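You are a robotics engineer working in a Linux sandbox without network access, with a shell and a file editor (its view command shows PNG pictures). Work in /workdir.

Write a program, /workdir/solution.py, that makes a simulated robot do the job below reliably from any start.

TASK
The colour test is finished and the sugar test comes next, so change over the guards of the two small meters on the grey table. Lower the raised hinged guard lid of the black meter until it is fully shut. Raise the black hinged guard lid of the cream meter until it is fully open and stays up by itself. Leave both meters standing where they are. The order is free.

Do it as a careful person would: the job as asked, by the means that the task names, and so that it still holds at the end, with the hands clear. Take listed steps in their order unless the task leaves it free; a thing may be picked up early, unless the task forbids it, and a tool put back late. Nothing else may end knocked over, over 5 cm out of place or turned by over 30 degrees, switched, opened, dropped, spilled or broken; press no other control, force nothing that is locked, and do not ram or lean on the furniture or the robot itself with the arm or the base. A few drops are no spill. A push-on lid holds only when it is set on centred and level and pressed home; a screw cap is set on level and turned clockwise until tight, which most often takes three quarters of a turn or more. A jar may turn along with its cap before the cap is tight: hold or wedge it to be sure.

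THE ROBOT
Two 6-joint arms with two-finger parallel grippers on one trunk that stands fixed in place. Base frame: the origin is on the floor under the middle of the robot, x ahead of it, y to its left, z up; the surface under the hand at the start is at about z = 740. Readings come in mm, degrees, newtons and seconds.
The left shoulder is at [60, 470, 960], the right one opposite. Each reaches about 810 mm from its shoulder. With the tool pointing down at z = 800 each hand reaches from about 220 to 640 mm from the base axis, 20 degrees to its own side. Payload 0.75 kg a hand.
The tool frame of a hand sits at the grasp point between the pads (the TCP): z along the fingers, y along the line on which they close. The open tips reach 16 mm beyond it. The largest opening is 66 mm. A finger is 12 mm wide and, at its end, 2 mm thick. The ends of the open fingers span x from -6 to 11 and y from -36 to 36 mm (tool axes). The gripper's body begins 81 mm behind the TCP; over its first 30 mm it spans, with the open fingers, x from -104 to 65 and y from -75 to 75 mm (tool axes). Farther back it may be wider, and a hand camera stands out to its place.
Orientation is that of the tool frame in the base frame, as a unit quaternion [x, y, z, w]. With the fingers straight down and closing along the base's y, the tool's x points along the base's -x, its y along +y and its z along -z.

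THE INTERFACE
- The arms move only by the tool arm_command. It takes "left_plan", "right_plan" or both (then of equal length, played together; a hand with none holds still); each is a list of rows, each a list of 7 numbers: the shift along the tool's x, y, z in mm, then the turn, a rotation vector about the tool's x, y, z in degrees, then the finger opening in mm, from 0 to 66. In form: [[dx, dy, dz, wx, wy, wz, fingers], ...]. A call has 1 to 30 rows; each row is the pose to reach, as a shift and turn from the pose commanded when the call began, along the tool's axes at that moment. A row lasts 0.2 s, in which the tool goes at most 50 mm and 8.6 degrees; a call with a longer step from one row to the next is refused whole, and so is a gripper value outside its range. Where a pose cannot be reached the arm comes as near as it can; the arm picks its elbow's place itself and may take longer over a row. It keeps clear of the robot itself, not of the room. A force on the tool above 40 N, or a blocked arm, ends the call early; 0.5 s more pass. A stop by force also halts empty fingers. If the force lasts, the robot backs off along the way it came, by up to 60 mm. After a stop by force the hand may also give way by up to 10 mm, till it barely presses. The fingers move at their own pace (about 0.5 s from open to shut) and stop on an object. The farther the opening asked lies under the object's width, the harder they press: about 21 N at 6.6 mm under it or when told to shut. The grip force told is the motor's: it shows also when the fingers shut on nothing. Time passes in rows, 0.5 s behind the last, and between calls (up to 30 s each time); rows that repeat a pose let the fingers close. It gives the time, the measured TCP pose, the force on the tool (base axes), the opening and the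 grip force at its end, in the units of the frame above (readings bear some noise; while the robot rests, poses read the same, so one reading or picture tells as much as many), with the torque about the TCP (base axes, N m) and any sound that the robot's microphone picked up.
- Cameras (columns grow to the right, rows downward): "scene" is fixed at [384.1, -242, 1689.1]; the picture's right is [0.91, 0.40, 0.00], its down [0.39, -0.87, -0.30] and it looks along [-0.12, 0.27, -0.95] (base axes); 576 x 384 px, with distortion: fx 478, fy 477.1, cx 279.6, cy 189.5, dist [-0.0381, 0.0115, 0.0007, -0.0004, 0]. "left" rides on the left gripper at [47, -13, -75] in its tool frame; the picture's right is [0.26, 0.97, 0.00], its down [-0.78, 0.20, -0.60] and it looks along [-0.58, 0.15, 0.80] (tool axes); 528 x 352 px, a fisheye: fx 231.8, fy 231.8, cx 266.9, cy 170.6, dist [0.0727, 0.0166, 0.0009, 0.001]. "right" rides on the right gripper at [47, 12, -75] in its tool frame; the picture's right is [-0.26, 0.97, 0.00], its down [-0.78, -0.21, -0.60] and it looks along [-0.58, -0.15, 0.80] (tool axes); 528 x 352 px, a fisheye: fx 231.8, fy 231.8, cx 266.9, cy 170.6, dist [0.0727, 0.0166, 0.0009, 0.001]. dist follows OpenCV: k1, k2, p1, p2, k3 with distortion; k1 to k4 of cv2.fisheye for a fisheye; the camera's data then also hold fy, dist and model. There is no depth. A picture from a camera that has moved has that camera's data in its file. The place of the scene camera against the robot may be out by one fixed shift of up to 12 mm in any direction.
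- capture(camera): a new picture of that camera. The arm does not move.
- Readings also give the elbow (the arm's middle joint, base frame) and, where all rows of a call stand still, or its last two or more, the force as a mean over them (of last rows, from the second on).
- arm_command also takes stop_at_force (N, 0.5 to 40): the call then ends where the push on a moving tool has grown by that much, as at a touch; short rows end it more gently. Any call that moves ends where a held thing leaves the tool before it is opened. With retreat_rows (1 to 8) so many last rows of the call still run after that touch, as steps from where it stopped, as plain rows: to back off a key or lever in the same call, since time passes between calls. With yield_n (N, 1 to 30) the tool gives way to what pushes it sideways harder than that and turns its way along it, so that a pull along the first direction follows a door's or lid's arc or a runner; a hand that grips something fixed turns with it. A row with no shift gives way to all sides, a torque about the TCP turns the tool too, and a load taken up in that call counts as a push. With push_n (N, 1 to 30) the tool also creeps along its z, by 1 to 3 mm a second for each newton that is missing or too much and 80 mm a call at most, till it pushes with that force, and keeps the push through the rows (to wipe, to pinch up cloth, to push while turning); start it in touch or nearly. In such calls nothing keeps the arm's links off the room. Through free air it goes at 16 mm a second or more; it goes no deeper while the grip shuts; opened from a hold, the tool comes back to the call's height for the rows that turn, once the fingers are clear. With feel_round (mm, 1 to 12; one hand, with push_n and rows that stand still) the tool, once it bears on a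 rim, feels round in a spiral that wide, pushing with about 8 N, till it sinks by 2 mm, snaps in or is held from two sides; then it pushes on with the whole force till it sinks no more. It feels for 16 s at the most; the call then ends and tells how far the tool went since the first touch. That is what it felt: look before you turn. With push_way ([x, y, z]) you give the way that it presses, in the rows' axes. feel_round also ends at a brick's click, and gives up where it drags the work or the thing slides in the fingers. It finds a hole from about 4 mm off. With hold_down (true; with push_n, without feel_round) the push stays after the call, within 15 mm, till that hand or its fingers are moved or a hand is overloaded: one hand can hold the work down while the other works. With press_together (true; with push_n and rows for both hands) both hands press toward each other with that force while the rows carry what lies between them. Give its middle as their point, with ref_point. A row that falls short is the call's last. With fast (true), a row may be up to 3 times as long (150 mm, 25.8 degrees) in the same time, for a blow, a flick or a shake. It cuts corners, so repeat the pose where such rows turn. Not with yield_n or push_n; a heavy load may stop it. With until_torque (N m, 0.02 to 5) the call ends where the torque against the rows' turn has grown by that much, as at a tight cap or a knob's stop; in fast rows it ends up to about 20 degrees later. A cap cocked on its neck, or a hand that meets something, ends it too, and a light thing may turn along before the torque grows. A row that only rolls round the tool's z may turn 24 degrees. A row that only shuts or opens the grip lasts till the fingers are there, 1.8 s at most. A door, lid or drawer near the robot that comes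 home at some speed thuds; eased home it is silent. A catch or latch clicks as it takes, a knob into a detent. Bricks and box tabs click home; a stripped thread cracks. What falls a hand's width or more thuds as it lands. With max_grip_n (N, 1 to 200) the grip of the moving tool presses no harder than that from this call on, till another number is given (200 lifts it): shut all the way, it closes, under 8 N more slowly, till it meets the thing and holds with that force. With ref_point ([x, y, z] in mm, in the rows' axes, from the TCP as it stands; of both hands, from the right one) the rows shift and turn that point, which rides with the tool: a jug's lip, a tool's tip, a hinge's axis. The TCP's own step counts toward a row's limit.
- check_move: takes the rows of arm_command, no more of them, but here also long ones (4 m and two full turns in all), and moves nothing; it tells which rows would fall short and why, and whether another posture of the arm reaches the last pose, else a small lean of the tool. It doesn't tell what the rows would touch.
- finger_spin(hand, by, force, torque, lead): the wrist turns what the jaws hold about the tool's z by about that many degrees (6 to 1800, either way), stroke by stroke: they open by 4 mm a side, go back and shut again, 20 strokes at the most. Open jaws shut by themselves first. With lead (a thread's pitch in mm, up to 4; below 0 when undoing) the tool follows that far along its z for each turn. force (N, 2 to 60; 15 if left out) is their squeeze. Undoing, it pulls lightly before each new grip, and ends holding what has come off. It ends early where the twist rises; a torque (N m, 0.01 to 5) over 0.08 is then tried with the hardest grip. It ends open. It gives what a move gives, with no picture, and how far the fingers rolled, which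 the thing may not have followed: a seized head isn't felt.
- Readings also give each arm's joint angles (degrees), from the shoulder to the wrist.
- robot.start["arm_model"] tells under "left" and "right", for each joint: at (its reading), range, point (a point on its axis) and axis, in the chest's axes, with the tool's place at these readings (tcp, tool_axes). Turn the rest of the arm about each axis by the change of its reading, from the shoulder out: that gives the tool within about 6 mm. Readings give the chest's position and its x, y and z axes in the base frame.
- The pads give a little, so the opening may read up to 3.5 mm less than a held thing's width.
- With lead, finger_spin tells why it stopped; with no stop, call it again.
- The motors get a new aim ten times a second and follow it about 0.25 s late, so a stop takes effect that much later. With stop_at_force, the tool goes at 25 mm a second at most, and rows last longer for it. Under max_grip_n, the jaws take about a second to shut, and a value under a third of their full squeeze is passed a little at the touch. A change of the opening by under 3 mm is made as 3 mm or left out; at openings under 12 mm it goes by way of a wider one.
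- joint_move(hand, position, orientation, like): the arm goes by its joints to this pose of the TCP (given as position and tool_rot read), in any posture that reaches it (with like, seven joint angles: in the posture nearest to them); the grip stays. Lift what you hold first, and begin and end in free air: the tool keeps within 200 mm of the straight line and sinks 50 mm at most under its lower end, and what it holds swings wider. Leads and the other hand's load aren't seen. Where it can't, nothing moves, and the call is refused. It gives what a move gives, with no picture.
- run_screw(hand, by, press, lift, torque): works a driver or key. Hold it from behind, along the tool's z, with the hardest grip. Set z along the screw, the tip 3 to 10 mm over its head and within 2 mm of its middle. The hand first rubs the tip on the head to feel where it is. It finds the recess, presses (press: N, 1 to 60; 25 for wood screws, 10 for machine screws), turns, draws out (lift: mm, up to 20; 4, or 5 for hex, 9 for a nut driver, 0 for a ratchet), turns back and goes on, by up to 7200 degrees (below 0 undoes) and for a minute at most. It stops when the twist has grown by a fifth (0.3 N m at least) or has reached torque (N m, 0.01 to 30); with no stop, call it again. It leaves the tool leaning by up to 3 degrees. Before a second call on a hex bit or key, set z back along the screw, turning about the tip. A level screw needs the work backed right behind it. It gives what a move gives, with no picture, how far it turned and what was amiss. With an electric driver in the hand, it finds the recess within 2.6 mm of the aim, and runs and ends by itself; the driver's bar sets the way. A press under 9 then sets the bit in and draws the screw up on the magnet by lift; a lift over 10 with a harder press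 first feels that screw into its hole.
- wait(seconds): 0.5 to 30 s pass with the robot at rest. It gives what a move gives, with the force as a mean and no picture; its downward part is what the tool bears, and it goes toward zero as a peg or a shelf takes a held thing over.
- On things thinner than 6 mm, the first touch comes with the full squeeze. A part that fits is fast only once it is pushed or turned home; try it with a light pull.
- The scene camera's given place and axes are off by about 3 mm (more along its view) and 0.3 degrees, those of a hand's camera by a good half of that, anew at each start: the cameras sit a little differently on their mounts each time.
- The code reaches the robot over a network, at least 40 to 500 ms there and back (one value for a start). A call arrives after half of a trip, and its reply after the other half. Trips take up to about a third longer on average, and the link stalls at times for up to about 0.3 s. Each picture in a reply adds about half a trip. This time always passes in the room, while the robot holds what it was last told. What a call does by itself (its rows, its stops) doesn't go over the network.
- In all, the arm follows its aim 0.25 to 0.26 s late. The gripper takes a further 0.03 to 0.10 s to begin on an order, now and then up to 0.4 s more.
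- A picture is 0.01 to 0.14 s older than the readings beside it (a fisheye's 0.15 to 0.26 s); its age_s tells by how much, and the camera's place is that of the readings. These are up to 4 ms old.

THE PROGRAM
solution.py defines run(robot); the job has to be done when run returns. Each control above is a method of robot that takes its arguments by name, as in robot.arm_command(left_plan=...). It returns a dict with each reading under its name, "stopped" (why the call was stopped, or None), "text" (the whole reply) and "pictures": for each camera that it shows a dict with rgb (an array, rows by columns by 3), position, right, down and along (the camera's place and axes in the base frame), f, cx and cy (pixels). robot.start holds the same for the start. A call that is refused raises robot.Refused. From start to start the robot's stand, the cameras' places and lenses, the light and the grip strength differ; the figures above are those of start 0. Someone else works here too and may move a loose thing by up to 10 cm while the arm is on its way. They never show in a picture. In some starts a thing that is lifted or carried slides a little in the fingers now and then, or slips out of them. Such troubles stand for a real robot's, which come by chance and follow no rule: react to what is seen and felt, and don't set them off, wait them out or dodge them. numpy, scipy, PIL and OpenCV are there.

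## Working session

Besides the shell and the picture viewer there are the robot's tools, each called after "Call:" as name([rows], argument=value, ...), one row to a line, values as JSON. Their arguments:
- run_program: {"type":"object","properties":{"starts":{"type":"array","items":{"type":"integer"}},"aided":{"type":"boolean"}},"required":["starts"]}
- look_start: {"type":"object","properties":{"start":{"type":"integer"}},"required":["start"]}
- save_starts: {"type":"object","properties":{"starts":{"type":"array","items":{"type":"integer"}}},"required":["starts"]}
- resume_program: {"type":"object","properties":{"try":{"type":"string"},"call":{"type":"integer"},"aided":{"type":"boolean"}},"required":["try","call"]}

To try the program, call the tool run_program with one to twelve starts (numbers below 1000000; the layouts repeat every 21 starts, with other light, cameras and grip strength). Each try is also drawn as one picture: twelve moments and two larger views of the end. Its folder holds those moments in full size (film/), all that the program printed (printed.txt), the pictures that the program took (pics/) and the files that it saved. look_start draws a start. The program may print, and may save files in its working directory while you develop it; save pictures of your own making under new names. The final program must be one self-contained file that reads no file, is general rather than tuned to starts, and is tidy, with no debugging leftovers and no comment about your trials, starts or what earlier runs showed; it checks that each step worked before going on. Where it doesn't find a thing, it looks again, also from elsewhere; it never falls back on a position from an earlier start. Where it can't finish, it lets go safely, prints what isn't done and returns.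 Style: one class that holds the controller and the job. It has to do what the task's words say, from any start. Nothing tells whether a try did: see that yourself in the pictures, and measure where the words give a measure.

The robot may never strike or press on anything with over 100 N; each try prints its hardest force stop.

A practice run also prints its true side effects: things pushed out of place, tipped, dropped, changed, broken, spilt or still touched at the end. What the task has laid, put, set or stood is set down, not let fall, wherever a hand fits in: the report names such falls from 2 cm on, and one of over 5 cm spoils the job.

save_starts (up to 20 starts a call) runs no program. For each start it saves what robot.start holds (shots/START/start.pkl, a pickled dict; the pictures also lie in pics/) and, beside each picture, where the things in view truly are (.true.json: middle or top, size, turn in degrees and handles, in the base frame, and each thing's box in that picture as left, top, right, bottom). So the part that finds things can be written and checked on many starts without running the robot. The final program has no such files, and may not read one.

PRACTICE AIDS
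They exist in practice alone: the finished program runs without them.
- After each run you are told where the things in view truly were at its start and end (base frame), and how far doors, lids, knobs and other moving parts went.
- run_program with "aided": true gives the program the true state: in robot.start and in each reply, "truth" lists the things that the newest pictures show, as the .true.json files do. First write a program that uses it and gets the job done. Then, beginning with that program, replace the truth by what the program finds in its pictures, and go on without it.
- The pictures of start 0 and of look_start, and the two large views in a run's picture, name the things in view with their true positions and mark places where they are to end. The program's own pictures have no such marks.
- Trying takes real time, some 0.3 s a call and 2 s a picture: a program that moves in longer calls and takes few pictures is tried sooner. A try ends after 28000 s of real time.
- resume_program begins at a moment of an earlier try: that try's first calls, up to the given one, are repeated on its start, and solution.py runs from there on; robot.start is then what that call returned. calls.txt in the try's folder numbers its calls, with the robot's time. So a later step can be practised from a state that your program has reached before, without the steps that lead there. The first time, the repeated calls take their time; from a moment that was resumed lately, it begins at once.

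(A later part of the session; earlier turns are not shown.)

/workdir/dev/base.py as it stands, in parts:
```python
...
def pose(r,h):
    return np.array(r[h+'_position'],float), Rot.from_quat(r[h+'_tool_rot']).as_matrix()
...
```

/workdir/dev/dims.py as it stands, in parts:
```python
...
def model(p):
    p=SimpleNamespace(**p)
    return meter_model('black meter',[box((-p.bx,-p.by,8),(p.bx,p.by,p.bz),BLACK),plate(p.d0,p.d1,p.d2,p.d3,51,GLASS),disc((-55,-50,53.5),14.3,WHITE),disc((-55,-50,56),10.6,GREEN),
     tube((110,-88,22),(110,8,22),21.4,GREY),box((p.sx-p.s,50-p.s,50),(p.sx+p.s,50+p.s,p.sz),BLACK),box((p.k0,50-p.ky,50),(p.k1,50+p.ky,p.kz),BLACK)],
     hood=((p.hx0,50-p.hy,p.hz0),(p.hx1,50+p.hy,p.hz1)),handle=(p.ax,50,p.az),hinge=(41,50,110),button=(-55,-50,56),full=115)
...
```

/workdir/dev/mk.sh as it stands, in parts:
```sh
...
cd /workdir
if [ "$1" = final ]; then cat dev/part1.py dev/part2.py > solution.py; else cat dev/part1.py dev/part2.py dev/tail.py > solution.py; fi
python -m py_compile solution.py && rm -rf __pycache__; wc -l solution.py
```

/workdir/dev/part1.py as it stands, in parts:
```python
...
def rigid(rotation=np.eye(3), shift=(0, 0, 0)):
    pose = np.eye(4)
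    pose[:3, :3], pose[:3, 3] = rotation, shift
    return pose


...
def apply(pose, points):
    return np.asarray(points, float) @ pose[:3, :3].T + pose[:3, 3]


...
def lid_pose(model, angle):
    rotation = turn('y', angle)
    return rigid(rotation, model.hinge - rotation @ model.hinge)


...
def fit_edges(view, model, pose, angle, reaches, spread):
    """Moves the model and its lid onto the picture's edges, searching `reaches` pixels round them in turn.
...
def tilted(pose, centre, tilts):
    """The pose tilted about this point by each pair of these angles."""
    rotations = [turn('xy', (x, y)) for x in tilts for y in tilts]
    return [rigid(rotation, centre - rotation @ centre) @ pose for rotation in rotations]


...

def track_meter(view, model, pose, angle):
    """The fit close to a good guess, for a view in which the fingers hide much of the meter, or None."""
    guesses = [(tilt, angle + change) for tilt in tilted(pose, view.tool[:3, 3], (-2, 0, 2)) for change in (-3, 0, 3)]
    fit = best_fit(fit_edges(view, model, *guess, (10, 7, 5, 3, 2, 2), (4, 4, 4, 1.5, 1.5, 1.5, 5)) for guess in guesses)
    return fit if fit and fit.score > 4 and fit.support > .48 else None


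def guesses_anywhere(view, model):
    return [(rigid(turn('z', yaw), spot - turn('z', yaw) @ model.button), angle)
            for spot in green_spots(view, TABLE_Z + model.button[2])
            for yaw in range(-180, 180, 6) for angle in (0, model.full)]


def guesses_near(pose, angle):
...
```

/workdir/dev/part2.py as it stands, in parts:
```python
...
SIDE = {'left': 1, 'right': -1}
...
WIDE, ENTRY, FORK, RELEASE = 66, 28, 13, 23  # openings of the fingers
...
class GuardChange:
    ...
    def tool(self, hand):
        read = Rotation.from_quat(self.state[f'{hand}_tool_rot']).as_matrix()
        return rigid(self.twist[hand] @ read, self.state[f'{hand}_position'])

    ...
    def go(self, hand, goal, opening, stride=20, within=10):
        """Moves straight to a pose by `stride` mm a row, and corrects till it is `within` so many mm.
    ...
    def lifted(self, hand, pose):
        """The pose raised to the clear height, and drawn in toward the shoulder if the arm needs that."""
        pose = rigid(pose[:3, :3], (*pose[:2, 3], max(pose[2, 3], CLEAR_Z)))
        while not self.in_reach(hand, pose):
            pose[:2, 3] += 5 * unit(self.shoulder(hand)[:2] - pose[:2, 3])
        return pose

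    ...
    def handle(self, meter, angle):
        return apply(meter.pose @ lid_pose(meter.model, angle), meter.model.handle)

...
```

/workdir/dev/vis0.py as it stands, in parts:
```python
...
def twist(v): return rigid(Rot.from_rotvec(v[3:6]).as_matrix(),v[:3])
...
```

```bash
cd /workdir; cat dev/part2.py; cat dev/tail.py; cat dev/st.py
```

```text
# ---------------------------------------------------------------- the job

SIDE = {'left': 1, 'right': -1}
SLACK = np.array([.13, 1.0, 0, .55, .18, .32, .2])  # how far friction holds each joint behind its command
WRIST, REACH = 200, 575  # from the TCP back to the wrist, and from the shoulder to the wrist at most
CLEAR_Z = 1040  # a hand at this height passes over everything
FINGERS_DOWN = np.diag([-1.0, 1.0, -1.0])
WIDE, ENTRY, FORK, RELEASE = 66, 28, 13, 23  # openings of the fingers
LEAN = 20, 30  # of the hand along the hinge toward its own shoulder, at a shut and at an open lid
PITCH = 17, -20  # of the hand round the hinge likewise; above 0 the fingers point to the meter's back
FAR, NEAR = 105, 70  # how far back from the handle the hand stands to look
HOME = 1.2  # a lid this near to its stop counts as being there


class GuardChange:
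    def __init__(self, robot):
        self.robot = robot
        self.state = robot.start
        self.arms = robot.start['arm_model']
        self.lag = {hand: np.zeros(7) for hand in SIDE}  # joint commands less joint readings
        self.twist = {hand: np.eye(3) for hand in SIDE}  # from a hand's read orientation to its true one

    # ---- moving

    def tool(self, hand):
        read = Rotation.from_quat(self.state[f'{hand}_tool_rot']).as_matrix()
        return rigid(self.twist[hand] @ read, self.state[f'{hand}_position'])

    def shoulder(self, hand):
        return np.add(self.arms[hand]['point'][1], self.state['chest position'])

    def jacobian(self, hand, joints):
        arm, pose, axes, points = self.arms[hand], np.eye(4), [], []
        for axis, point, change in zip(arm['axis'], arm['point'], joints - arm['at']):
            axes.append(pose[:3, :3] @ axis)
            points.append(apply(pose, point))
            rotation = Rotation.from_rotvec(np.multiply(axis, change), degrees=True).as_matrix()
            pose = pose @ rigid(rotation, point - rotation @ point)
        return np.c_[np.radians(np.cross(axes, apply(pose, arm['tcp']) - points)), axes].T

    def follow(self, hand, path, opening):
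        """One call through these poses, each joint being led by as much as its friction will hold it back."""
        def as_read(pose):
            return rigid(self.twist[hand].T @ pose[:3, :3], pose[:3, 3])

        joints = np.array(self.state[f'{hand}_joint angles'])
        last, lead, rows = as_read(self.tool(hand)), self.lag[hand], []
        jacobian = self.jacobian(hand, joints)
        from_command = np.linalg.inv(moved(last, jacobian @ lead))
        for pose in map(as_read, path):
            change = np.linalg.pinv(jacobian, 1e-3) @ step_between(last, pose)
            joints, last, lead = joints + change, pose, np.clip(lead + 10 * change, -SLACK, SLACK)
            jacobian = self.jacobian(hand, joints)
            aim = from_command @ moved(pose, jacobian @ lead)
            rows.append(np.r_[aim[:3, 3], Rotation.from_matrix(aim[:3, :3]).as_rotvec(degrees=True), opening].tolist())
        self.state = self.robot.arm_command(**{f'{hand}_plan': rows + 2 * rows[-1:]})
        short = np.linalg.pinv(jacobian, 1e-3) @ step_between(as_read(self.tool(hand)), last)
        self.lag[hand] = np.clip(lead + short, -SLACK, SLACK)
        if self.state['stopped']:
            raise RuntimeError(f'the {hand} arm was stopped: {self.state["stopped"]}')

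    def go(self, hand, goal, opening, stride=20, within=10):
        """Moves straight to a pose by `stride` mm a row, and corrects till it is `within` so many mm.

        A miss along the line on which the fingers close counts in full, one in the other directions less.
        """
        for _ in range(5):
            start = self.tool(hand)
            step = step_between(start, goal)
            count = int(max(np.linalg.norm(step[:3]) / stride, np.linalg.norm(step[3:]) / 4)) + 1
            self.follow(hand, [moved(start, step * k / count) for k in range(1, min(count, 28) + 1)], opening)
            miss = np.linalg.norm(step_between(np.eye(4), np.linalg.inv(goal) @ self.tool(hand)) * (.4, 1, .5, 1, 1, 1))
            if miss < within:
                return
        if miss > 2 * within:
            raise RuntimeError(f'the {hand} hand does not get where it should')

    def grip(self, hand, opening):
        self.follow(hand, 3 * [self.tool(hand)], opening)

    def in_reach(self, hand, pose):
        return np.linalg.norm(apply(pose, (0, 0, -WRIST)) - self.shoulder(hand)) < REACH

    def lifted(self, hand, pose):
        """The pose raised to the clear height, and drawn in toward the shoulder if the arm needs that."""
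        pose = rigid(pose[:3, :3], (*pose[:2, 3], max(pose[2, 3], CLEAR_Z)))
        while not self.in_reach(hand, pose):
            pose[:2, 3] += 5 * unit(self.shoulder(hand)[:2] - pose[:2, 3])
        return pose

    def travel(self, hand, goal, within=10):
        """Goes to a pose by way of the clear height."""
        if self.tool(hand)[2, 3] < CLEAR_Z - 20:
            self.go(hand, self.lifted(hand, self.tool(hand)), self.state[f'{hand}_gripper_width'], within=20)
        if goal[2, 3] < CLEAR_Z:
            self.go(hand, self.lifted(hand, goal), WIDE, within=20)
        self.go(hand, goal, WIDE, within=within)

    def park(self, hand):
        self.travel(hand, rigid(FINGERS_DOWN, (300, SIDE[hand] * 480, 1080)), within=20)

    # ---- looking

    def look(self, camera):
        picture = dict(self.robot.capture(camera=camera)['pictures'][camera])
        if camera == 'scene':
            return make_view(picture)
        tool, twist = self.tool(camera), self.twist[camera]
        picture.update({axis: twist @ picture[axis] for axis in ('right', 'down', 'along')},
                       position=tool[:3, 3] + twist @ (picture['position'] - tool[:3, 3]))
        return make_view(picture, tool, self.state[f'{camera}_gripper_width'])

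    def adopt(self, hand, meter, fit):
        """Takes over what a hand's camera saw.  The meter stands level, so a tilt in the fit is the hand's own."""
        known = meter.pose is not None and abs(yaw_of(fit.pose @ np.linalg.inv(meter.pose))) < 8
        level = turn('z', yaw_of(meter.pose if known else fit.pose))
        error, tcp = level @ fit.pose[:3, :3].T, self.tool(hand)[:3, 3]
        self.twist[hand] = error @ self.twist[hand]
        meter.pose, meter.angle = rigid(level, tcp + error @ (fit.pose[:3, 3] - tcp)), fit.angle

    def locate(self, meter):
        """Finds a meter anywhere: in the scene camera's picture, else with each hand's camera from several places."""
        model, meter.pose = meter.model, None
        for hand in SIDE:
            self.park(hand)
        view = self.look('scene')
        if fit := find_meter(view, model, guesses_anywhere(view, model)):
            meter.pose, meter.angle = rigid(turn('z', yaw_of(fit.pose)), (*fit.pose[:2, 3], TABLE_Z)), fit.angle
            return
        for hand in sorted(SIDE, key=lambda hand: hand != meter.hand):
            for x, y in ((310, 240), (330, 60), (420, 170), (310, 400), (420, 350), (310, -50)):
                self.travel(hand, rigid(FINGERS_DOWN, (x, SIDE[hand] * y, 1050)), within=20)
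                view = self.look(hand)
                if fit := find_meter(view, model, guesses_anywhere(view, model)):
                    self.adopt(hand, meter, fit)
                    break
            self.park(hand)
            if meter.pose is not None:
                return
        raise RuntimeError('it is not to be seen')

    def observe(self, meter):
        """Updates a meter from its hand's camera.  Gives how far its handle is from where it was thought to be."""
        handle = self.handle(meter, meter.angle)
        fit = find_meter(self.look(meter.hand), meter.model, guesses_near(meter.pose, meter.angle))
        if fit is None:
            return np.inf
        self.adopt(meter.hand, meter, fit)
        return np.linalg.norm(self.handle(meter, meter.angle) - handle)

    # ---- working a lid

    def handle(self, meter, angle):
        return apply(meter.pose @ lid_pose(meter.model, angle), meter.model.handle)

    def fork_pose(self, meter, angle, back=0):
        """The hand's pose with the fingers astride the handle at this lid angle, or so far back from there."""
        handle = self.handle(meter, angle)
        side = np.sign((self.shoulder(meter.hand) - handle) @ meter.pose[:3, 1])
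        lean, best_pitch = (np.interp(angle, (0, meter.model.full), ends) for ends in (LEAN, PITCH))
        leaning = turn('x', -side * lean) @ turn('z', side * 90) @ FINGERS_DOWN
        for pitch in np.arange(best_pitch, 40, .25):
            rotation = meter.pose[:3, :3] @ turn('y', -pitch) @ leaning
            if self.in_reach(meter.hand, rigid(rotation, handle - max(back, 20) * rotation[:, 2])):
                return rigid(rotation, handle - (back + 2) * rotation[:, 2])
        raise RuntimeError('its handle is out of reach')

    def approach(self, meter):
        """Brings the nearer hand close over the handle, and has it see the meter twice on the way."""
        for _ in range(4):
            if meter.pose is None:
                self.locate(meter)
            handle = self.handle(meter, meter.angle)
            hand = min(SIDE, key=lambda hand: np.linalg.norm(self.shoulder(hand) - handle))
            if hand != meter.hand:
                self.park(meter.hand)
                meter.hand = hand
            self.travel(hand, self.fork_pose(meter, meter.angle, FAR))
            surprise = self.observe(meter)
            if surprise < 40:
                self.go(hand, self.fork_pose(meter, meter.angle, NEAR), WIDE, stride=10, within=5)
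                surprise = self.observe(meter)
                if surprise < 12:
                    return
            if surprise == np.inf:
                meter.pose = None
        raise RuntimeError('the hand cannot make it out')

    def take_handle(self, meter):
        hand = meter.hand
        self.grip(hand, ENTRY)
        self.go(hand, self.fork_pose(meter, meter.angle, 32), ENTRY, stride=6, within=2.5)
        self.go(hand, self.fork_pose(meter, meter.angle), ENTRY, stride=4, within=2.5)
        self.grip(hand, FORK)

    def handle_offset(self, meter):
        """Looks if the handle is between the fingers.  Gives how far it is off their middle, or None if unseen."""
        fit = track_meter(self.look(meter.hand), meter.model, meter.pose, meter.angle)
        if fit is None:
            return None
        self.adopt(meter.hand, meter, fit)
        _, across, ahead = apply(np.linalg.inv(self.tool(meter.hand)), self.handle(meter, meter.angle))
        if abs(across) > 10 or ahead > 15:
            raise RuntimeError('the handle is not between the fingers')
        return across

    def swing(self, meter):
        """Leads the lid to its stop in stages, looking before each how far it has come, and eases it home."""
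        hand, way = meter.hand, 1 if meter.goal else -1
        offset, pushes = 0, 0
        for _ in range(10):
            offset = self.handle_offset(meter) or offset
            left = way * (meter.goal - meter.angle)
            if pushes and left < HOME or pushes == 2:
                return
            pushes += left < 16
            sweep, pace = (left + 3, .7) if pushes else (min(left - 10, 27), 2.5)
            angles = meter.angle + way * np.linspace(0, sweep, int(sweep / pace) + 2)
            arc = [self.fork_pose(meter, angle) @ rigid(shift=(0, -offset, 0)) for angle in angles]
            stray = step_between(arc[0], self.tool(hand))
            self.follow(hand, [moved(pose, stray * (1 - k / (len(arc) - 1))) for k, pose in enumerate(arc)][1:], FORK)
            meter.angle = np.clip(angles[-1], 0, meter.model.full)
        raise RuntimeError('its lid does not come to its stop')

    def let_go(self, hand):
        """Opens the fingers a little, draws them straight back, and opens them wide once they are clear of the lid."""
        self.grip(hand, RELEASE)
        pose = self.tool(hand)
        for back in (8, 20, 40, NEAR):
            self.go(hand, pose @ rigid(shift=(0, 0, -back)), RELEASE, stride=5, within=4)
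        self.grip(hand, WIDE)

    def set_lid(self, meter):
        """One attempt to bring a lid to its goal.  Tells if it is seen to stay there with the hand clear."""
        self.approach(meter)
        if abs(meter.angle - meter.goal) > HOME:
            try:
                self.take_handle(meter)
                self.swing(meter)
            finally:
                self.let_go(meter.hand)
            if self.observe(meter) == np.inf:
                return False
        return abs(meter.angle - meter.goal) <= HOME

    def run(self):
        meters = [SimpleNamespace(model=BLACK_METER, goal=0, hand='right', pose=None, angle=None),
                  SimpleNamespace(model=CREAM_METER, goal=CREAM_METER.full, hand='left', pose=None, angle=None)]
        for meter in meters:
            for _ in range(4):
                try:
                    if self.set_lid(meter):
                        print(f'{meter.model.name}: lid at {meter.angle:.1f} degrees')
                        break
                    print('again', meter.angle)
                except (RuntimeError, self.robot.Refused) as trouble:
                    print(f'{meter.model.name} trouble: {trouble}')
            self.park(meter.hand)


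def run(robot):
    GuardChange(robot).run()


# ==== development logging
import pickle as _pk, time as _tm, traceback as _tb


class _Spy:
    def __init__(s, robot):
        s._r = robot; s.start = robot.start; s.Refused = robot.Refused; s.log = [('start', {}, robot.start)]; s.truth = {}; s.t = 0

    def __getattr__(s, name):
        def call(**k):
            r = getattr(s._r, name)(**k)
            s.log.append((name, k, r)); s.t = r.get('t', s.t)
            for t in r.get('truth') or []:
                s.truth[t['name']] = t
            if r.get('heard') or r.get('stopped'):
                _say('!!', name, r.get('heard'), r.get('stopped'))
            return r
        return call


_lines = []
def _say(*a):
    _lines.append(' '.join(str(x) for x in a))


def run(robot):
    np.set_printoptions(precision=1, suppress=True, linewidth=200)
    spy = _Spy(robot); job = GuardChange(spy); fits = []
    G = GuardChange
    f0, a0, fm0 = G.follow, G.adopt, find_meter
    import inspect
    def who():
        return '<'.join(f.function for f in inspect.stack(0)[2:6] if f.function not in ('run', 'follow', 'set_lid'))
    def follow(s, hand, path, opening):
        try:
            f0(s, hand, path, opening)
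        finally:
            e = step_between(path[-1], s.tool(hand)); F = np.array(s.state[hand + '_force'])
            _say('%3d %5.1f' % (len(spy.log) - 1, spy.t), hand[0], who(), len(path), 'to', path[-1][:3, 3], 'err', e, 'F %.0f' % np.linalg.norm(F), 'w', s.state[hand + '_gripper_width'], s.state[hand + '_finger_force'], 'J', np.round(s.state[hand + '_joint angles']).astype(int))
    def adopt(s, hand, meter, fit):
        before = None if meter.pose is None else meter.pose[:3, 3].copy()
        a0(s, hand, meter, fit)
        n = 'colour meter' if meter.model is BLACK_METER else 'refractometer'
        tr = ''
        if n in spy.truth and n + ' lid' in spy.truth:
            tr = 'TRUE a %.1f at %s yaw %.0f' % (spy.truth[n + ' lid']['now'], spy.truth[n]['centre'][:2], spy.truth[n]['yaw'] + 90)
        _say('      SEE', who(), 'a %.1f' % meter.angle, 'pos', meter.pose[:3, 3], 'twist', Rotation.from_matrix(s.twist[hand]).as_rotvec(degrees=True), 'bar', apply(np.linalg.inv(s.tool(hand)), s.handle(meter, meter.angle)), tr)
    tm0 = track_meter
    def note(kind, view, model, guess, f, t):
        fits.append((len(spy.log) - 1, model.name, view.lens, view.tool, guess, kind, f and vars(f), dict(spy.truth), dict(job.state)))
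        _say('%3d   FIT' % (len(spy.log) - 1), kind, model.name, 'NONE' if f is None else 'sc %.0f su %.2f/%.2f doubt %.2f' % (f.score, f.support, f.lid_support, f.angle_doubt), '%.1fs' % (_tm.process_time() - t))
        return f
    def fm(view, model, guesses):
        t = _tm.process_time()
        return note('find:' + who(), view, model, guesses[len(guesses) // 2] if guesses else None, fm0(view, model, guesses), t)
    def tm(view, model, pose, angle):
        t = _tm.process_time()
        return note('track', view, model, (pose, angle), tm0(view, model, pose, angle), t)
    G.follow, G.adopt = follow, adopt; globals()['find_meter'] = fm; globals()['track_meter'] = tm
    try:
        job.run()
    except Exception:
        _tb.print_exc()
    finally:
        G.follow, G.adopt = f0, a0; globals()['find_meter'] = fm0; globals()['track_meter'] = tm0
        open('debug.txt', 'w').write('\n'.join(_lines) + '\n')
        _pk.dump(fits, open('fits.pkl', 'wb'))
        _pk.dump([(n, k, {a: b for a, b in r.items() if a != 'pictures'}) for n, k, r in spy.log], open('calls.pkl', 'wb'))
import sys,re,glob
for d in sorted(sum((glob.glob(f'runs/{a}*') for a in sys.argv[1:]),[])):
    L=open(d+'/debug.txt').read().splitlines(); out={'b':[],'c':[]}; m='b'; kind=''; F=max(int(x) for x in re.findall(r' F (\d+)','\n'.join(L)))
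    for l in L:
        if ' FIT ' in l:
            m='b' if 'black' in l else 'c'; kind='T' if 'track' in l else ('S' if 'locate' in l else 'F'); sc=re.search(r'sc (-?\d+) su ([\d.]+)',l)
            if not sc: out[m].append(kind+':NONE')
            elif kind=='S': out[m].append('S%s/%s'%(sc[1],sc[2][1:]))
        elif 'SEE' in l:
            a=float(re.search(r' a (-?[\d.]+)',l)[1]); t=re.search(r'TRUE a (-?[\d.]+)',l); bar=[float(x) for x in re.search(r'bar \[(.*?)\]',l)[1].split()]
            out[m].append(kind+('%.1f(%+.1f)'%(abs(float(t[1])),a-float(t[1])) if t else '%.1f'%a)+('[%.0f,%.0f]'%(bar[1],bar[2]) if kind=='T' else '')+('' if kind=='T' and float(sc[2])>.55 or kind!='T' and int(sc[1])>22 and float(sc[2])>.6 else '<%s/%s>'%(sc[1],sc[2])))
        elif l.startswith('!!'): out[m].append(l[15:].replace(' None','').upper())
    print(d[5:],'Fmax',F)
    for m in 'bc': print('   ',m,' '.join(out[m]))
```

```bash
cd /workdir; cp dev/part2.py dev/part2_007.py; python - <<'E'
s=open('dev/part2.py').read()
def rep(a,b):
    global s
    assert s.count(a)==1,(a,s.count(a))
    s=s.replace(a,b)
rep("SLACK = np.array([.13, 1.0, 0,","SLACK = np.array([.13, 1.1, 0,")
rep("""        self.twist = {hand: np.eye(3) for hand in SIDE}  # from a hand's read orientation to its true one
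""","""        self.twist = {hand: np.eye(3) for hand in SIDE}  # a hand's true orientation in the frame that is read
""")
rep("""        return rigid(self.twist[hand] @ read, self.state[f'{hand}_position'])
""","""        return rigid(read @ self.twist[hand], self.state[f'{hand}_position'])
""")
rep("""            return rigid(self.twist[hand].T @ pose[:3, :3], pose[:3, 3])
""","""            return pose @ rigid(self.twist[hand].T)
""")
rep("""            self.go(hand, self.lifted(hand, self.tool(hand)), self.state[f'{hand}_gripper_width'], within=20)
""","""            opening = min(self.state[f'{hand}_gripper_width'], WIDE)
            self.go(hand, self.lifted(hand, self.tool(hand)), opening, within=20)
""")
rep("""        tool, twist = self.tool(camera), self.twist[camera]
        picture.update({axis: twist @ picture[axis] for axis in ('right', 'down', 'along')},
                       position=tool[:3, 3] + twist @ (picture['position'] - tool[:3, 3]))
""","""        tool = self.tool(camera)
        error = tool[:3, :3] @ self.twist[camera] @ tool[:3, :3].T
        picture.update({axis: error @ picture[axis] for axis in ('right', 'down', 'along')},
                       position=tool[:3, 3] + error @ (picture['position'] - tool[:3, 3]))
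""")
rep("""        error, tcp = level @ fit.pose[:3, :3].T, self.tool(hand)[:3, 3]
        self.twist[hand] = error @ self.twist[hand]
        meter.pose, meter.angle = rigid(level, tcp + error @ (fit.pose[:3, 3] - tcp)), fit.angle
""","""        error, axes, tcp = level @ fit.pose[:3, :3].T, self.tool(hand)[:3, :3], self.tool(hand)[:3, 3]
        self.twist[hand] = self.twist[hand] @ axes.T @ error @ axes
        meter.pose, meter.angle = rigid(level, tcp + error @ (fit.pose[:3, 3] - tcp)), fit.angle
""")
open('dev/part2.py','w').write(s)
E
cat dev/pt.py; cat dev/ref.py; ls runs; cat dev/t3.py
```

```text
from tl import *
from multiprocessing import Pool
D=pickle.load(open('dev/ref.pkl','rb')); mode=sys.argv[1]; who=sys.argv[2]; rep=int(sys.argv[3])
D=[d for d in D if d['track']==(mode=='T') and d['M'][0] in who]
def job(k):
    d=D[k%len(D)]; rng=np.random.default_rng(k); M=BLACK_METER if d['M'][0]=='b' else CREAM_METER
    v=make_view(d['lens'],d['tool'],d['w']); tcp=d['tool'][:3,3]
    rot,sh,da={'F':(rng.uniform(3,9),rng.uniform(5,22),rng.normal(0,5)),'T':(rng.uniform(.5,2.5),rng.uniform(1,5),rng.normal(0,2)),'X':(rng.uniform(0,6),rng.uniform(45,110),0)}[mode]
    R=Rot.from_rotvec(unit(rng.normal(size=3))*rot,degrees=True).as_matrix()
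    p=rigid(R,tcp-R@tcp+unit(rng.normal(size=3)*[1,1,.6 if mode!='X' else .1])*sh)@d['pose']; a=np.clip(d['true']+da,0,M.full); t=time.time()
    f=track_meter(v,M,p,a) if mode=='T' else find_meter(v,M,guesses_near(p,a)); t=time.time()-t
    if f is None: return (k%len(D),None,t)
    H=lambda P,a:apply(np.linalg.inv(d['tool'])@P@lid_pose(M,a),M.handle)
    return (k%len(D),np.r_[f.angle-d['true'],H(f.pose,f.angle)-H(d['pose'],d['true']),f.score,f.support,f.lid_support,H(f.pose,f.angle)],t)
with Pool(2) as p: R=p.map(job,range(rep*len(D)))
ok=np.array([r[1] for r in R if r[1] is not None]); print(len(R),'found',len(ok),'time %.1f'%np.mean([r[2] for r in R]))
np.set_printoptions(precision=2)
print('mean',ok[:,:4].mean(0),'sd',ok[:,:4].std(0),'min score',ok[:,4:7].min(0))
for k,r,t in R:
    d=D[k]
    if (r is None and mode!='X') or r is not None and (abs(r[0])>2.5 or np.abs(r[1:4]/[2,1,2]).max()>2.5): print(d['run'],d['i'],d['M'][0],d['true'],r)
for a0,a1 in((-1,1),(1,20),(20,100),(100,111),(111,120)):
    e=np.array([r[0] for k,r,t in R if r is not None and a0<=D[k]['true']<a1])
    if len(e): print(a0,a1,len(e),'%.2f +- %.2f  [%.1f %.1f]'%(e.mean(),e.std(),e.min(),e.max()))
# reference fits by a broad search, using the true lid angle as the start
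from fv import *
from multiprocessing import Pool
def job(run):
    out=[]; rng=np.random.default_rng(0); prev={}
    for e in load(run):
        if not e.hand or e.true is None: continue
        track=e.w<20; tcp=e.v.tool[:3,3]; best=None
        base=e.fit.pose if e.fit else e.guess[0]
        for it in range(60 if track or not e.fit or e.fit.score<25 else 8):
            p=best.pose if best and it%2 else (base if it%4 else e.guess[0])
            sc=(1.5 if track else 3.5)*(it>0); R=Rot.from_rotvec(rng.normal(0,sc,3),degrees=True).as_matrix()
            p=rigid(R,tcp-R@tcp+rng.normal(0,sc*1.5,3))@p
            f=fit_edges(e.v,e.M,p,e.true,(12,10,7,5,4,3,2,2),(10,10,10,3,3,3,.1))
            if f and (best is None or f.score>best.score): best=f
        f=fit_edges(e.v,e.M,best.pose,e.true,(3,2,2),(10,10,10,3,3,3,10))
        out.append(dict(run=run,i=e.i,M=e.M.name,lens=e.v.lens,tool=e.v.tool,w=e.w,true=e.true,pose=best.pose,score=best.score,support=best.support,lid=best.lid_support,free=f.angle,track=track,guess=e.guess))
    return out
if __name__=='__main__':
    D=pickle.load(open('dev/ref.pkl','rb')) if os.path.exists('dev/ref.pkl') else []
    runs=[d[5:] for a in sys.argv[1:] for d in sorted(glob.glob(f'runs/{a}*'))]
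    D=[d for d in D if d['run'] not in runs]
    with Pool(2) as p:
        for o in p.imap(job,runs):
            D+=o
            for m in 'bc': print(o[0]['run'],m,' '.join('%s%.0f:%.0f/%.2f/%.2f(%+.1f)'%('FT'[d['track']],abs(d['true']),d['score'],d['support'],d['lid'],d['free']-d['true']) for d in o if d['M'][0]==m).replace('/0.','/.'))
    pickle.dump(D,open('dev/ref.pkl','wb'))
003_start0
004_start0
005_start1
005_start2
006_start0
006_start1
007_start1
007_start2
007_start3
007_start4
007_start5
007_start7
from tl import *
from multiprocessing import Pool
part1.MIN_SCORE,part1.MIN_SUPPORT=-100,0
def job(s):
    out=''
    for v in shot(s):
        if v.cam!='scene': continue
        out+='%2d'%s
        for n,M in MODELS.items():
            t=time.time(); f=find_meter(v,M,guesses_anywhere(v,M),np.arange(0,M.full+1,2.5)); tp=tpose(v.truth,n)
            if f is None or tp is None: out+=' | none'; continue
            out+=' | %s sc %3.0f su %.2f/%.2f d%s yaw %.1f a %.1f+-%.1f'%(n[0],f.score,f.support,f.lid_support,np.round(f.pose[:3,3]-tp[0][:3,3]).astype(int),yaw_of(f.pose),f.angle-tp[1],f.angle_doubt)
        out+=' %.1fs'%(time.time()-t)
    return out
with Pool(2) as p:
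    for o in p.imap(job,range(40)): print(o)
```

```bash
cd /workdir; python dev/st.py 007; grep -v FIT runs/007*4/debug.txt | cut -c1-220 | head -60
```

```text
007_start1 Fmax 35
    b S44/.76 F115.0(-0.9) F115.0(+0.9) T114.0(+0.2)[-1,-2]<5/0.52> T87.0(+1.5)[-1,-1]<6/0.54> T60.0(+0.2)[-1,2] T32.2(-6.7)[-7,10] T14.3(-1.3)[-1,2] THUD T0.0(-2.1)[1,3] F0.0(+0.4)
    c S76/.85 F0.0(-0.4) F0.0(-0.1) T0.7(+0.0)[2,0] T28.2(-0.5)[2,1] T56.2(-1.0)[2,1] T84.7(-1.7)[1,1] T104.9(-1.3)[1,4] T110.0(-0.6)[2,5]<16/0.54> F110.0(+0.0)
007_start2 Fmax 29
    b S44/.73 F:NONE S44/.73 F115.0(-9.7)<13/0.46> F115.0(-112.4)<21/0.55> F115.0(-0.1) F115.0(+0.6) F115.0(-0.3) T114.9(+1.5)[-2,-0]<4/0.47> T:NONE T:NONE T:NONE T:NONE T:NONE F0.0(+0.3)
    c S80/.88 F0.0(-0.7) F0.0(-0.4) T0.0(-0.1)[2,0] T26.3(-0.4)[2,1] T53.4(-0.4)[3,-0] T81.4(-0.9)[2,-1] T102.3(-0.3)[2,-0] T110.0(-0.1)[4,-3] F110.0(+0.2)
007_start3 Fmax 34
    b S33/.65 F115.0(+0.2) F115.0(+0.6) T114.9(+1.3)[-2,0]<6/0.51> T86.7(+1.2)[-2,1] T60.2(+0.5)[-1,5]<5/0.52> T32.2(+0.5)[-1,5]<5/0.54> T7.7(+0.5)[-1,2] T0.0(+0.7)[4,0] F0.0(+1.3) F0.0(-0.7) F0.0(-0.1)
    c S74/.78 F0.0(-0.4) F0.0(-0.3) T0.0(+0.5)[-1,0] T22.5(-0.1)[2,4] T48.7(-0.3)[2,-1] T77.3(-0.2)[2,-0] T102.0(-0.2)[2,2] T110.0(+0.0)[2,-2] F110.0(-0.5)
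007_start4 Fmax 30
    b S44/.77 F115.0(+1.5) F115.0(+1.0) T112.4(+1.2)[-2,-0]<5/0.48> T84.8(+2.8)[-3,2] T57.3(+1.4)[-2,7]<4/0.48> T:NONE T8.1(-5.1)[-9,10]<5/0.52> T1.4(+1.4)[-3,-0]<4/0.50> THUD T0.0(+1.3)[3,-2]<4/0.46> F0.0(+1.7) F0.0(-0.3) F0.0(+0.0)
    c S80/.85 F0.0(-0.3) F0.0(-1.0) T2.1(-0.4)[0,0] T28.9(-0.3)[-1,5] T56.1(-0.3)[-2,3] T83.3(-0.2)[-2,2] T102.0(+0.3)[-2,2] T109.8(+0.0)[1,-1] F110.0(-0.7)
007_start5 Fmax 30
    b S45/.77 F115.0(+0.4) F115.0(+0.8) T112.4(-1.0)[-4,-5]<3/0.46> T:NONE T54.9(+0.4)[-4,0]<5/0.52> T:NONE T7.1(+1.0)[-2,4]<6/0.53> T0.0(-9.2)[-5,8]<4/0.49> F0.0(+0.4)
    c S78/.85 F0.0(-0.9) F0.0(-0.6) T1.3(+0.5)[-0,-0] T27.9(+0.2)[-0,3] T55.1(-0.5)[0,1] T82.8(-1.2)[0,1] T101.5(-1.2)[0,1] T110.0(-0.6)[0,0] F110.0(-0.3)
007_start7 Fmax 27
    b S39/.71 F115.0(-1.0) F115.0(+1.1) T110.1(+1.7)[-4,-4]<4/0.47> T81.9(+1.4)[-6,-3]<5/0.53> T54.4(+0.7)[-5,4] T27.0(+1.8)[-4,5]<5/0.48> T6.9(+0.3)[-4,8] THUD T0.0(-8.5)[-7,10] F0.0(+0.3)
    c S73/.87 F0.0(-0.3) F0.0(-0.7) T1.3(+0.2)[-0,0] T28.7(-0.4)[0,1] T55.9(-0.6)[1,1] T83.4(-1.3)[1,-1] T102.8(-0.2)[-1,0] T109.3(-1.3)[1,2] T110.0(+0.0)[1,3] F110.0(-0.4)
  1   4.6 l go<travel<park<locate 18 to [ 300.  480. 1080.] err [-1.7  0.1 -2.  -1.1  0.2 -0.1] F 13 w 66.0 0.0 J [ -3 -22   0 109   1  94  -3]
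  2   8.6 r go<travel<park<locate 15 to [ 300. -480. 1080.] err [-3.7 -0.7 -1.1  0.9 -0.2 -0.1] F 11 w 66.0 0.0 J [ -3 -23   0 109   1  94  -3]
  4  15.7 r go<travel<approach 25 to [ 518.5 -207.  1040. ] err [-0.7  1.3 -7.4 -0.6  1.   0.1] F 25 w 66.0 0.1 J [ 19  35   0  49  31  95 115]
  5  17.2 r go<travel<approach 3 to [ 540.2 -194.5  987.9] err [ 0.3  2.5 -4.4  0.1 -0.1 -0. ] F 4 w 66.0 0.2 J [ 19  41   0  49  32  89 112]
      SEE observe<approach a 116.5 pos [ 426.2 -198.7  738.1] twist [-0.3  3.4 -6.1] bar [ -9.9   2.6 101.2] TRUE a 115.0 at [451.0, -200.0] yaw 0
  7  19.9 r go<approach 4 to [ 540.6 -184.9  953.2] err [-0.3  2.6 -4.3 -0.1  0.5  0.3] F 30 w 66.0 0.1 J [ 20  46   0  46  32  91 106]
      SEE observe<approach a 116.0 pos [ 426.3 -197.1  735.9] twist [-0.   3.1 -6.2] bar [ 0.3 -0.1 69.2] TRUE a 115.0 at [451.0, -200.0] yaw 0
  9  22.6 r grip<take_handle 3 to [ 540.3 -182.3  948.9] err [-0.1  0.3  0.1 -0.   0.   0.2] F 28 w 28.1 0.0 J [ 20  46   0  45  32  91 106]
 10  24.8 r go<take_handle 6 to [ 534.3 -164.2  919.2] err [-1.   2.  -6.4  0.   0.4  0.1] F 9 w 28.1 0.0 J [ 22  50   0  46  32  89 107]
 11  26.1 r go<take_handle 2 to [ 534.3 -164.2  919.2] err [ 0.   1.8  0.6 -0.1  0.1  0.4] F 16 w 28.1 0.1 J [ 22  50   0  44  32  90 108]
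 12  28.7 r go<take_handle 8 to [ 526.7 -148.2  892.6] err [ 0.8  0.4 -4.   0.   0.1  0.1] F 3 w 28.1 0.1 J [ 24  51   0  48  33  86 107]
 13  30.1 r go<take_handle 2 to [ 526.7 -148.2  892.6] err [-0.8  0.  -6.9 -0.4  0.7 -0.3] F 25 w 28.1 0.1 J [ 24  51   0  48  32  85 108]
 14  31.5 r go<take_handle 2 to [ 526.7 -148.2  892.6] err [-1.4 -0.6 -2.4 -0.3  0.5  0.1] F 8 w 28.1 0.2 J [ 24  51   0  48  32  86 108]
 15  33.3 r grip<take_handle 3 to [ 525.3 -148.8  890.2] err [ 0.3  0.2  1.6  0.1 -0.1  0.1] F 9 w 12.9 0.0 J [ 24  51   0  48  32  86 108]
      SEE handle_offset<swing a 113.6 pos [ 425.8 -198.5  735.5] twist [-0.3  3.2 -6.3] bar [ 0.3 -2.2 -0.5] TRUE a 112.4 at [451.0, -200.0] yaw 0
 17  36.7 r swing 11 to [ 498.4 -149.5  914.9] err [ 0.8 -0.4  1.6 -0.1 -0.4  0.3] F 26 w 12.9 0.0 J [ 26  38   0  64  29  76 104]
      SEE handle_offset<swing a 87.6 pos [ 424.8 -198.7  737.3] twist [-0.3  3.5 -6.3] bar [-0.  -2.7  2.4] TRUE a 84.8 at [451.0, -200.0] yaw 0
 19  40.2 r swing 11 to [ 465.  -149.6  922.9] err [-0.8 -0.6  3.  -0.1 -0.7  0. ] F 21 w 12.9 0.4 J [ 30  26   0  82  26  62 103]
      SEE handle_offset<swing a 58.7 pos [ 426.8 -199.   735.1] twist [-0.2  3.2 -6.4] bar [-2.  -2.3  7. ] TRUE a 57.3 at [451.0, -200.0] yaw 0
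 21  43.7 r swing 11 to [ 431.  -149.7  910.1] err [-0.9 -0.9  3.2 -0.  -0.3  0.3] F 17 w 12.9 0.4 J [ 35  18   0  98  21  46 103]
 23  46.7 r swing 9 to [ 410.2 -149.7  891.5] err [ 0.1 -0.2  4.3 -0.1 -1.  -0.2] F 17 w 13.2 0.7 J [ 39  15   0 108  16  32 108]
      SEE handle_offset<swing a 3.0 pos [ 427.6 -203.9  735.5] twist [-0.4  3.  -6.2] bar [-7.8 -9.4  9.7] TRUE a 8.1 at [451.0, -200.0] yaw 0
 25  49.8 r swing 9 to [ 409.3 -154.5  879.6] err [-1.5  2.   3.9  0.3 -0.5  0.1] F 7 w 13.2 0.4 J [ 40  15   0 111  15  27 108]
      SEE handle_offset<swing a 2.8 pos [ 428.3 -204.3  735.9] twist [-0.5  2.8 -6.1] bar [-1.8 -3.2 -0.2] TRUE a 1.4 at [451.0, -200.0] yaw 0
!! arm_command thud None
 27  52.8 r swing 9 to [ 404.  -154.9  878.2] err [-0.7 -1.6 -1.7 -0.1 -0.  -0. ] F 4 w 12.9 0.0 J [ 40  15   0 112  15  26 108]
      SEE handle_offset<swing a 1.3 pos [ 429.4 -203.8  735.9] twist [-0.4  2.5 -6.3] bar [ 3.7  2.9 -2.2] TRUE a -0.0 at [451.0, -200.0] yaw 0
 29  54.8 r grip<let_go 3 to [ 403.3 -156.5  876.5] err [-0.8 -0.7 -1.2 -0.2  0.4  0.1] F 5 w 23.1 0.1 J [ 40  15   0 112  15  26 108]
 30  56.2 r go<let_go 2 to [ 400.3 -159.9  882.5] err [-1.3 -2.6 -0.5  0.1  0.2  0.1] F 14 w 23.1 0.0 J [ 39  13   0 113  15  27 108]
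 31  57.8 r go<let_go 3 to [ 397.  -163.9  893.3] err [ 1.  -2.   0.7 -0.2 -0.2 -0.5] F 9 w 23.1 0.0 J [ 39  11   0 113  13  29 110]
 32  59.6 r go<let_go 4 to [ 391.5 -170.7  911.3] err [-1.8 -2.4 -0.3 -0.4 -0.2  0.3] F 15 w 23.1 0.0 J [ 39   8   0 114  12  32 110]
 33  61.8 r go<let_go 6 to [ 383.3 -180.8  938.3] err [-0.2 -0.2  2.5 -0.  -0.1 -0.1] F 10 w 23.1 0.1 J [ 39   3   0 114  12  36 111]
 34  63.7 r grip<let_go 3 to [ 383.1 -181.   940.8] err [ 0.3 -0.2  0.7  0.2  0.3  0.2] F 8 w 65.7 0.1 J [ 38   3   0 114  12  36 111]
      SEE observe a 1.7 pos [ 428.1 -199.3  737. ] twist [ 2.1  2.8 -6.2] bar [ 5.7  2.3 70.3] TRUE a -0.0 at [451.0, -200.0] yaw 0
 36  66.7 r go<travel<approach 5 to [ 383.4 -181.2 1040. ] err [-2.  -1.8  1.7 -0.1 -0.1 -0.2] F 9 w 65.7 0.0 J [ 39  -3   0 101   8  55 116]
 37  67.9 r go<travel<approach 1 to [ 375.5 -186.1 1040. ] err [-1.4 -1.3  2.6 -0.1 -0.3 -0.5] F 13 w 65.7 0.1 J [ 40  -4   0 102   6  57 118]
 38  69.7 r go<travel<approach 4 to [ 375.5 -186.1  978.4] err [-0.3 -0.2  1.8 -0.2 -0.1  0.1] F 8 w 65.7 0.1 J [ 40  -1   0 110   7  45 116]
      SEE observe<approach a -0.3 pos [ 431.6 -200.6  737.7] twist [ 2.1  1.5 -6. ] bar [ -1.9  -0.9 110.5] TRUE a -0.0 at [451.0, -200.0] yaw 0
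 40  72.4 r go<approach 4 to [ 386.5 -175.1  945.1] err [-0.1  0.  -1.5  0.1  0.3  0. ] F 6 w 65.7 0.1 J [ 40   5   0 110   8  40 115]
      SEE observe<approach a 0.0 pos [ 431.  -199.2  736.7] twist [ 2.4  1.7 -6.1] bar [ 1.1  0.3 71.5] TRUE a -0.0 at [451.0, -200.0] yaw 0
 42  75.4 r go<travel<park 5 to [ 386.4 -175.1 1040. ] err [ 0.8 -0.6  2.3  0.1 -0.1  0.2] F 10 w 65.7 0.0 J [ 39   0   0  97   7  58 117]
 43  81.0 r go<travel<park 23 to [ 300. -480. 1080.] err [-1.9 -0.7  0.4  1.1 -0.5 -0.3] F 13 w 65.7 0.1 J [ -2 -24   0 110  -1  92  -8]
 44  82.1 l go<travel<park<locate 1 to [ 300.  480. 1080.] err [ 3.7  0.2 -3.5 -0.3  1.1 -0. ] F 12 w 66.0 0.0 J [ -3 -21   0 108   0  94  -3]
 45  83.3 r go<travel<park<locate 1 to [ 300. -480. 1080.] err [ 0.2 -0.9 -0.8 -0.1  0.2  0.3] F 10 w 65.7 0.0 J [ -1 -23   0 110  -2  92  -7]
 47  90.2 l go<travel<approach 23 to [ 367.5  166.7 1040. ] err [ 1.9 -0.1 -8.4  1.   0.5 -0.3] F 13 w 66.0 0.1 J [ 43  -1   0 100   4  56 128]
 48  91.9 l go<travel<approach 4 to [367.5 166.7 956.7] err [ -2.    1.3 -10.4   1.2   1.4   0.1] F 6 w 66.0 0.1 J [ 43   3   0 112   6  41 127]
      SEE observe<approach a -0.3 pos [431.4  65.6 741.5] twist [ 0.1  1.7 -0.9] bar [ 19.7 -15.7 102.4] TRUE a -0.0 at [430.0, 70.0] yaw 0
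 50  94.7 l go<approach 4 to [381.6 140.3 926.7] err [ 0.3 -1.1 -6.4  0.5  0.3 -0.1] F 12 w 66.0 0.1 J [ 45  10   0 109   2  34 131]
      SEE observe<approach a -1.0 pos [431.2  64.8 742. ] twist [ 0.4  1.5 -0.6] bar [ 2.7 -1.1 66.1] TRUE a -0.0 at [430.0, 70.0] yaw 0
 52  97.3 l grip<take_handle 3 to [381.9 139.2 920.3] err [ 0.3 -0.9  0.4 -0.1  0.1 -0. ] F 11 w 28.1 0.0 J [ 45  10   0 109   2  34 131]
 53  99.5 l go<take_handle 6 to [391.4 126.5 892.3] err [-0.  -1.9 -7.7  0.3  0.4 -0. ] F 12 w 28.1 0.0 J [ 46  16   0 108   4  29 130]
 54 100.9 l go<take_handle 2 to [391.4 126.5 892.3] err [ -1.5   1.4 -10.6   0.8   0.6  -0.2] F 14 w 28.1 0.1 J [ 45  16   0 109   3  29 130]
 55 102.3 l go<take_handle 2 to [391.4 126.5 892.3] err [ 0.8 -0.   0.4  0.3  0.   0. ] F 9 w 28.1 0.1 J [ 45  15   0 108   3  30 130]
 56 105.1 l go<take_handle 9 to [400.2 115.6 863.5] err [ 0.7 -0.8  1.4  0.1 -0.2 -0.1] F 12 w 28.1 0.1 J [ 46  20   0 106   3  26 130]
 57 106.8 l grip<take_handle 3 to [400.9 114.8 864.9] err [-0.1 -0.9 -0.1  0.   0.2 -0.1] F 10 w 13.2 0.4 J [ 46  20   0 106   3  26 130]
      SEE handle_offset<swing a 1.7 pos [429.6  64.3 741.3] twist [ 0.4  1.9 -0.5] bar [-0.5  0.2  0.1] TRUE a 2.1 at [430.0, 70.0] yaw 0
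 59 110.3 l swing 11 to [425.3 115.  896.4] err [-0.5 -1.3  2.  -0.4 -0.1 -0.3] F 14 w 13.2 0.1 J [ 40  22   0  95  18  42 117]
      SEE handle_offset<swing a 28.6 pos [430.7  67.  738.2] twist [-0.   2.1 -1. ] bar [-5.9 -0.7  5.2] TRUE a 28.9 at [430.0, 70.0] yaw 0
 61 113.8 l swing 11 to [461.4 117.8 909. ] err [-0.5 -1.5  0.9 -0.4 -0.2 -0.1] F 17 w 12.9 0.2 J [ 34  29   0  81  25  57 113]
      SEE handle_offset<swing a 55.8 pos [430.9  67.6 736.9] twist [-0.8  2.2 -1.3] bar [-2.8 -1.6  3. ] TRUE a 56.1 at [430.0, 70.0] yaw 0
```

```bash
cd /workdir; cat dev/tl.py; python dev/pt.py T b 2
```

```text
import sys,pickle,json,glob,time,os; sys.path.insert(0,'dev')
os.environ['OMP_NUM_THREADS']='1'; os.environ['OPENBLAS_NUM_THREADS']='1'
from part1 import *
import part1
cv2.setNumThreads(1)
Rot=Rotation
np.set_printoptions(precision=1,suppress=True,linewidth=170)
MODELS={'refractometer':CREAM_METER,'colour meter':BLACK_METER}
def toolT(r,h): return rigid(Rot.from_quat(r[h+'_tool_rot']).as_matrix(),r[h+'_position'])
def tpose(things,name):
    T={t['name']:t for t in things or []}
    if name+' lid' not in T or name not in T: return None
    yaw=T[name]['yaw']+90; R=turn('z',yaw); c=np.array(T[name]['centre'],float); c[2]=740
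    if name[0]=='c': c-=R@[21,0,0]
    return rigid(R,c),T[name+' lid']['now']
def views(log):
    out=[];last=None
    for i,r in enumerate(log):
        if 'left_position' in r: last=r
        for c,p in r['pictures'].items():
            v=make_view(p) if c=='scene' else make_view(p,toolT(last,c),last[c+'_gripper_width'])
            v.cam=c; v.i=i; v.truth=r.get('truth'); v.last=last
            out.append(v)
    return out
def shot(s):
    V=views([pickle.load(open(f'shots/{s}/start.pkl','rb'))])
    th=sum((json.load(open(f'shots/{s}/pics/000_{v.cam}.true.json'))['things'] for v in V),[])
    for v in V: v.truth=th; v.i=s
    return V
def draw(v,fits,k=2,text='',crop=None,size=None):
    im=(255*(v.lens['rgb'][:,:,::-1]/255.)**0.65).astype(np.uint8)
    im[v.free<.5]=(im[v.free<.5]*[1,.85,.7]).astype(np.uint8)
    im=cv2.resize(im,None,fx=k,fy=k,interpolation=cv2.INTER_CUBIC)
    for M,f in fits:
        if f is None: continue
        m=match_edges(v,M,f.pose,f.angle,2)
        if m is None: continue
        for px,ms,w in zip(m.pixels,m.miss,m.weight):
            col=(0,255,0) if abs(ms)<.8 and w>.2 else ((0,0,255) if w>.2 else (255,0,255))
            for q in px: cv2.circle(im,tuple(np.round(((q+.5)*k-.5)*16).astype(int)),12,col,-1,cv2.LINE_AA,4)
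    if crop is not None:
        c=np.array(crop[:2]); s=crop[2]
        im=cv2.getRectSubPix(im,(int(s*k),int(s*k)),tuple(map(float,c*k)))
    if size: im=cv2.resize(im,(size,size*im.shape[0]//im.shape[1]),interpolation=cv2.INTER_AREA)
    cv2.putText(im,text,(5,18),0,0.55,(0,255,255),2)
    return im
def sheet(ims,n,name='dev/z.png'):
    h=max(i.shape[0] for i in ims);w=max(i.shape[1] for i in ims)
    ims=[cv2.copyMakeBorder(i,0,h-i.shape[0],0,w-i.shape[1],0) for i in ims]
    while len(ims)%n: ims.append(ims[0]*0)
    cv2.imwrite(name,np.vstack([np.hstack(ims[i:i+n]) for i in range(0,len(ims),n)]))
94 found 94 time 0.9
mean [ 0.02 -0.03  0.2  -0.68] sd [2.14 0.55 1.15 2.09] min score [5.68 0.51 0.49]
006_start0 16 b 86.5 [ 4.37 -0.29 -0.24  1.54  8.64  0.63  0.65  3.5  -1.37 -5.36]
007_start1 26 b -0.0 [-3.84 -0.54 -0.21  4.02 11.2   0.71  0.74 -0.31  0.75  3.17]
007_start2 30 b 114.9 [ 2.92 -0.4  -0.52  0.21  8.18  0.57  0.68  0.4  -0.78 -6.04]
007_start2 32 b 87.1 [ 3.52 -0.38 -0.47  1.75 10.74  0.62  0.61  2.9  -3.08 -6.4 ]
007_start2 38 b 1.0 [ -4.44  -1.81   0.11   1.43   8.82   0.59   0.49  -4.92 -10.55  27.15]
007_start4 18 b 84.8 [ 2.66 -0.55 -0.43  2.68  8.62  0.58  0.61  0.67 -2.22  0.72]
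007_start5 16 b 81.3 [-4.21 -0.12 -0.27  0.02  6.23  0.52  0.55  1.95 -3.42 -7.08]
007_start7 27 b -0.0 [-9.11 -2.37 -7.    7.71  9.45  0.63  0.72 -5.62 -7.28  8.82]
006_start1 20 b 83.6 [ 2.76 -0.34 -0.15  0.84  7.51  0.58  0.66  1.14 -0.55 -4.97]
006_start1 28 b -0.0 [-2.69 -1.24  0.09  2.22 13.18  0.78  0.9  -0.61  4.58  3.17]
007_start2 32 b 87.1 [ 4.   -0.36 -0.46  2.25 10.87  0.62  0.62  2.93 -3.07 -5.91]
007_start2 36 b 28.8 [-4.6   0.05 -0.02  1.19  8.46  0.61  0.62 -1.25 -2.58  6.37]
007_start2 38 b 1.0 [ 8.2   1.7   7.92 -9.47  9.28  0.61  0.56 -1.41 -2.73 16.26]
007_start5 16 b 81.3 [ 3.6  -0.01 -0.15  1.09  5.68  0.51  0.6   2.06 -3.3  -6.02]
007_start7 17 b 110.1 [ 3.56 -0.48 -0.74  1.34  6.83  0.53  0.52  3.24 -3.22 -8.61]
007_start7 19 b 81.9 [ 3.67 -0.49 -0.23  1.73  7.28  0.55  0.59  2.19 -5.51 -4.48]
-1 1 16 -1.70 +- 2.28  [-9.1 1.7]
1 20 18 0.13 +- 2.45  [-4.4 8.2]
20 100 48 0.30 +- 1.79  [-4.6 4.4]
100 111 2 2.43 +- 1.13  [1.3 3.6]
111 120 10 0.71 +- 1.17  [-1.2 2.9]
```

```bash
cd /workdir; python - <<'E'
s=open('dev/part1.py').read()
a=s.index('def track_meter'); b=s.index('def guesses_anywhere')
s=s[:a]+'''def track_meter(view, model, pose, angle):
    """The fit close to a good guess, or None, for a view in which the fingers stand astride the handle."""
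    def merit(fit):
        across = apply(np.linalg.inv(view.tool) @ fit.pose @ lid_pose(model, fit.angle), model.handle)[1]
        return fit.score - min((across / 4) ** 2, 3)

    guesses = [(tilt, angle + change) for tilt in tilted(pose, view.tool[:3, 3], (-2, 0, 2)) for change in (-3, 0, 3)]
    fits = [fit_edges(view, model, *guess, (10, 7, 5, 3, 2, 2), (4, 4, 4, 1.5, 1.5, 1.5, 3)) for guess in guesses]
    fit = max(filter(None, fits), key=merit, default=None)
    return fit if fit and fit.score > 4 and fit.support > .48 else None


'''+s[b:]
open('dev/part1.py','w').write(s)
E
python dev/pt.py T b 2;  python dev/pt.py T c 1
```

```text
94 found 93 time 1.0
mean [ 0.02  0.01  0.3  -0.88] sd [1.46 0.5  0.85 1.75] min score [5.21 0.49 0.5 ]
006_start1 20 b 83.6 [ 2.57 -0.4  -0.16  0.67  7.88  0.61  0.65  1.09 -0.55 -5.15]
006_start1 26 b 3.6 [-2.59  0.26 -0.24  2.37 10.85  0.73  0.77 -1.93  0.12  6.86]
007_start2 32 b 87.1 [ 3.34 -0.59 -0.43  1.62 10.79  0.64  0.6   2.7  -3.04 -6.53]
007_start2 38 b 1.0 [ -4.32  -1.77   0.16   1.3    8.84   0.59   0.5   -4.88 -10.5   27.02]
007_start4 20 b 57.3 None
007_start2 32 b 87.1 [ 3.28 -0.42 -0.42  1.76 10.83  0.62  0.62  2.86 -3.03 -6.4 ]
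007_start2 36 b 28.8 [-4.18  0.05 -0.02  0.93  8.47  0.61  0.62 -1.25 -2.57  6.1 ]
007_start2 38 b 1.0 [ 3.96  0.48  7.64 -6.63  9.92  0.61  0.59 -2.64 -3.02 19.09]
007_start5 16 b 81.3 [ 3.22  0.01 -0.16  1.06  5.8   0.51  0.6   2.08 -3.31 -6.04]
007_start7 17 b 110.1 [  2.52  -0.19  -0.35  -2.87   6.46   0.51   0.62   3.52  -2.83 -12.82]
007_start7 19 b 81.9 [ 3.89 -0.53 -0.23  1.81  7.19  0.55  0.59  2.15 -5.51 -4.39]
-1 1 16 -1.02 +- 0.94  [-2.1 1.6]
1 20 18 -0.09 +- 1.73  [-4.3 4.0]
20 100 47 0.38 +- 1.42  [-4.2 3.9]
100 111 2 1.70 +- 0.82  [0.9 2.5]
111 120 10 -0.11 +- 0.77  [-1.5 1.1]
49 found 49 time 1.2
mean [-0.16  0.02  0.03  0.04] sd [0.39 0.1  0.13 0.23] min score [19.35  0.58  0.53]
-1 1 3 0.06 +- 0.27  [-0.3 0.3]
1 20 3 0.23 +- 0.36  [-0.2 0.7]
20 100 24 -0.30 +- 0.42  [-1.3 0.8]
100 111 19 -0.08 +- 0.28  [-0.7 0.3]
```

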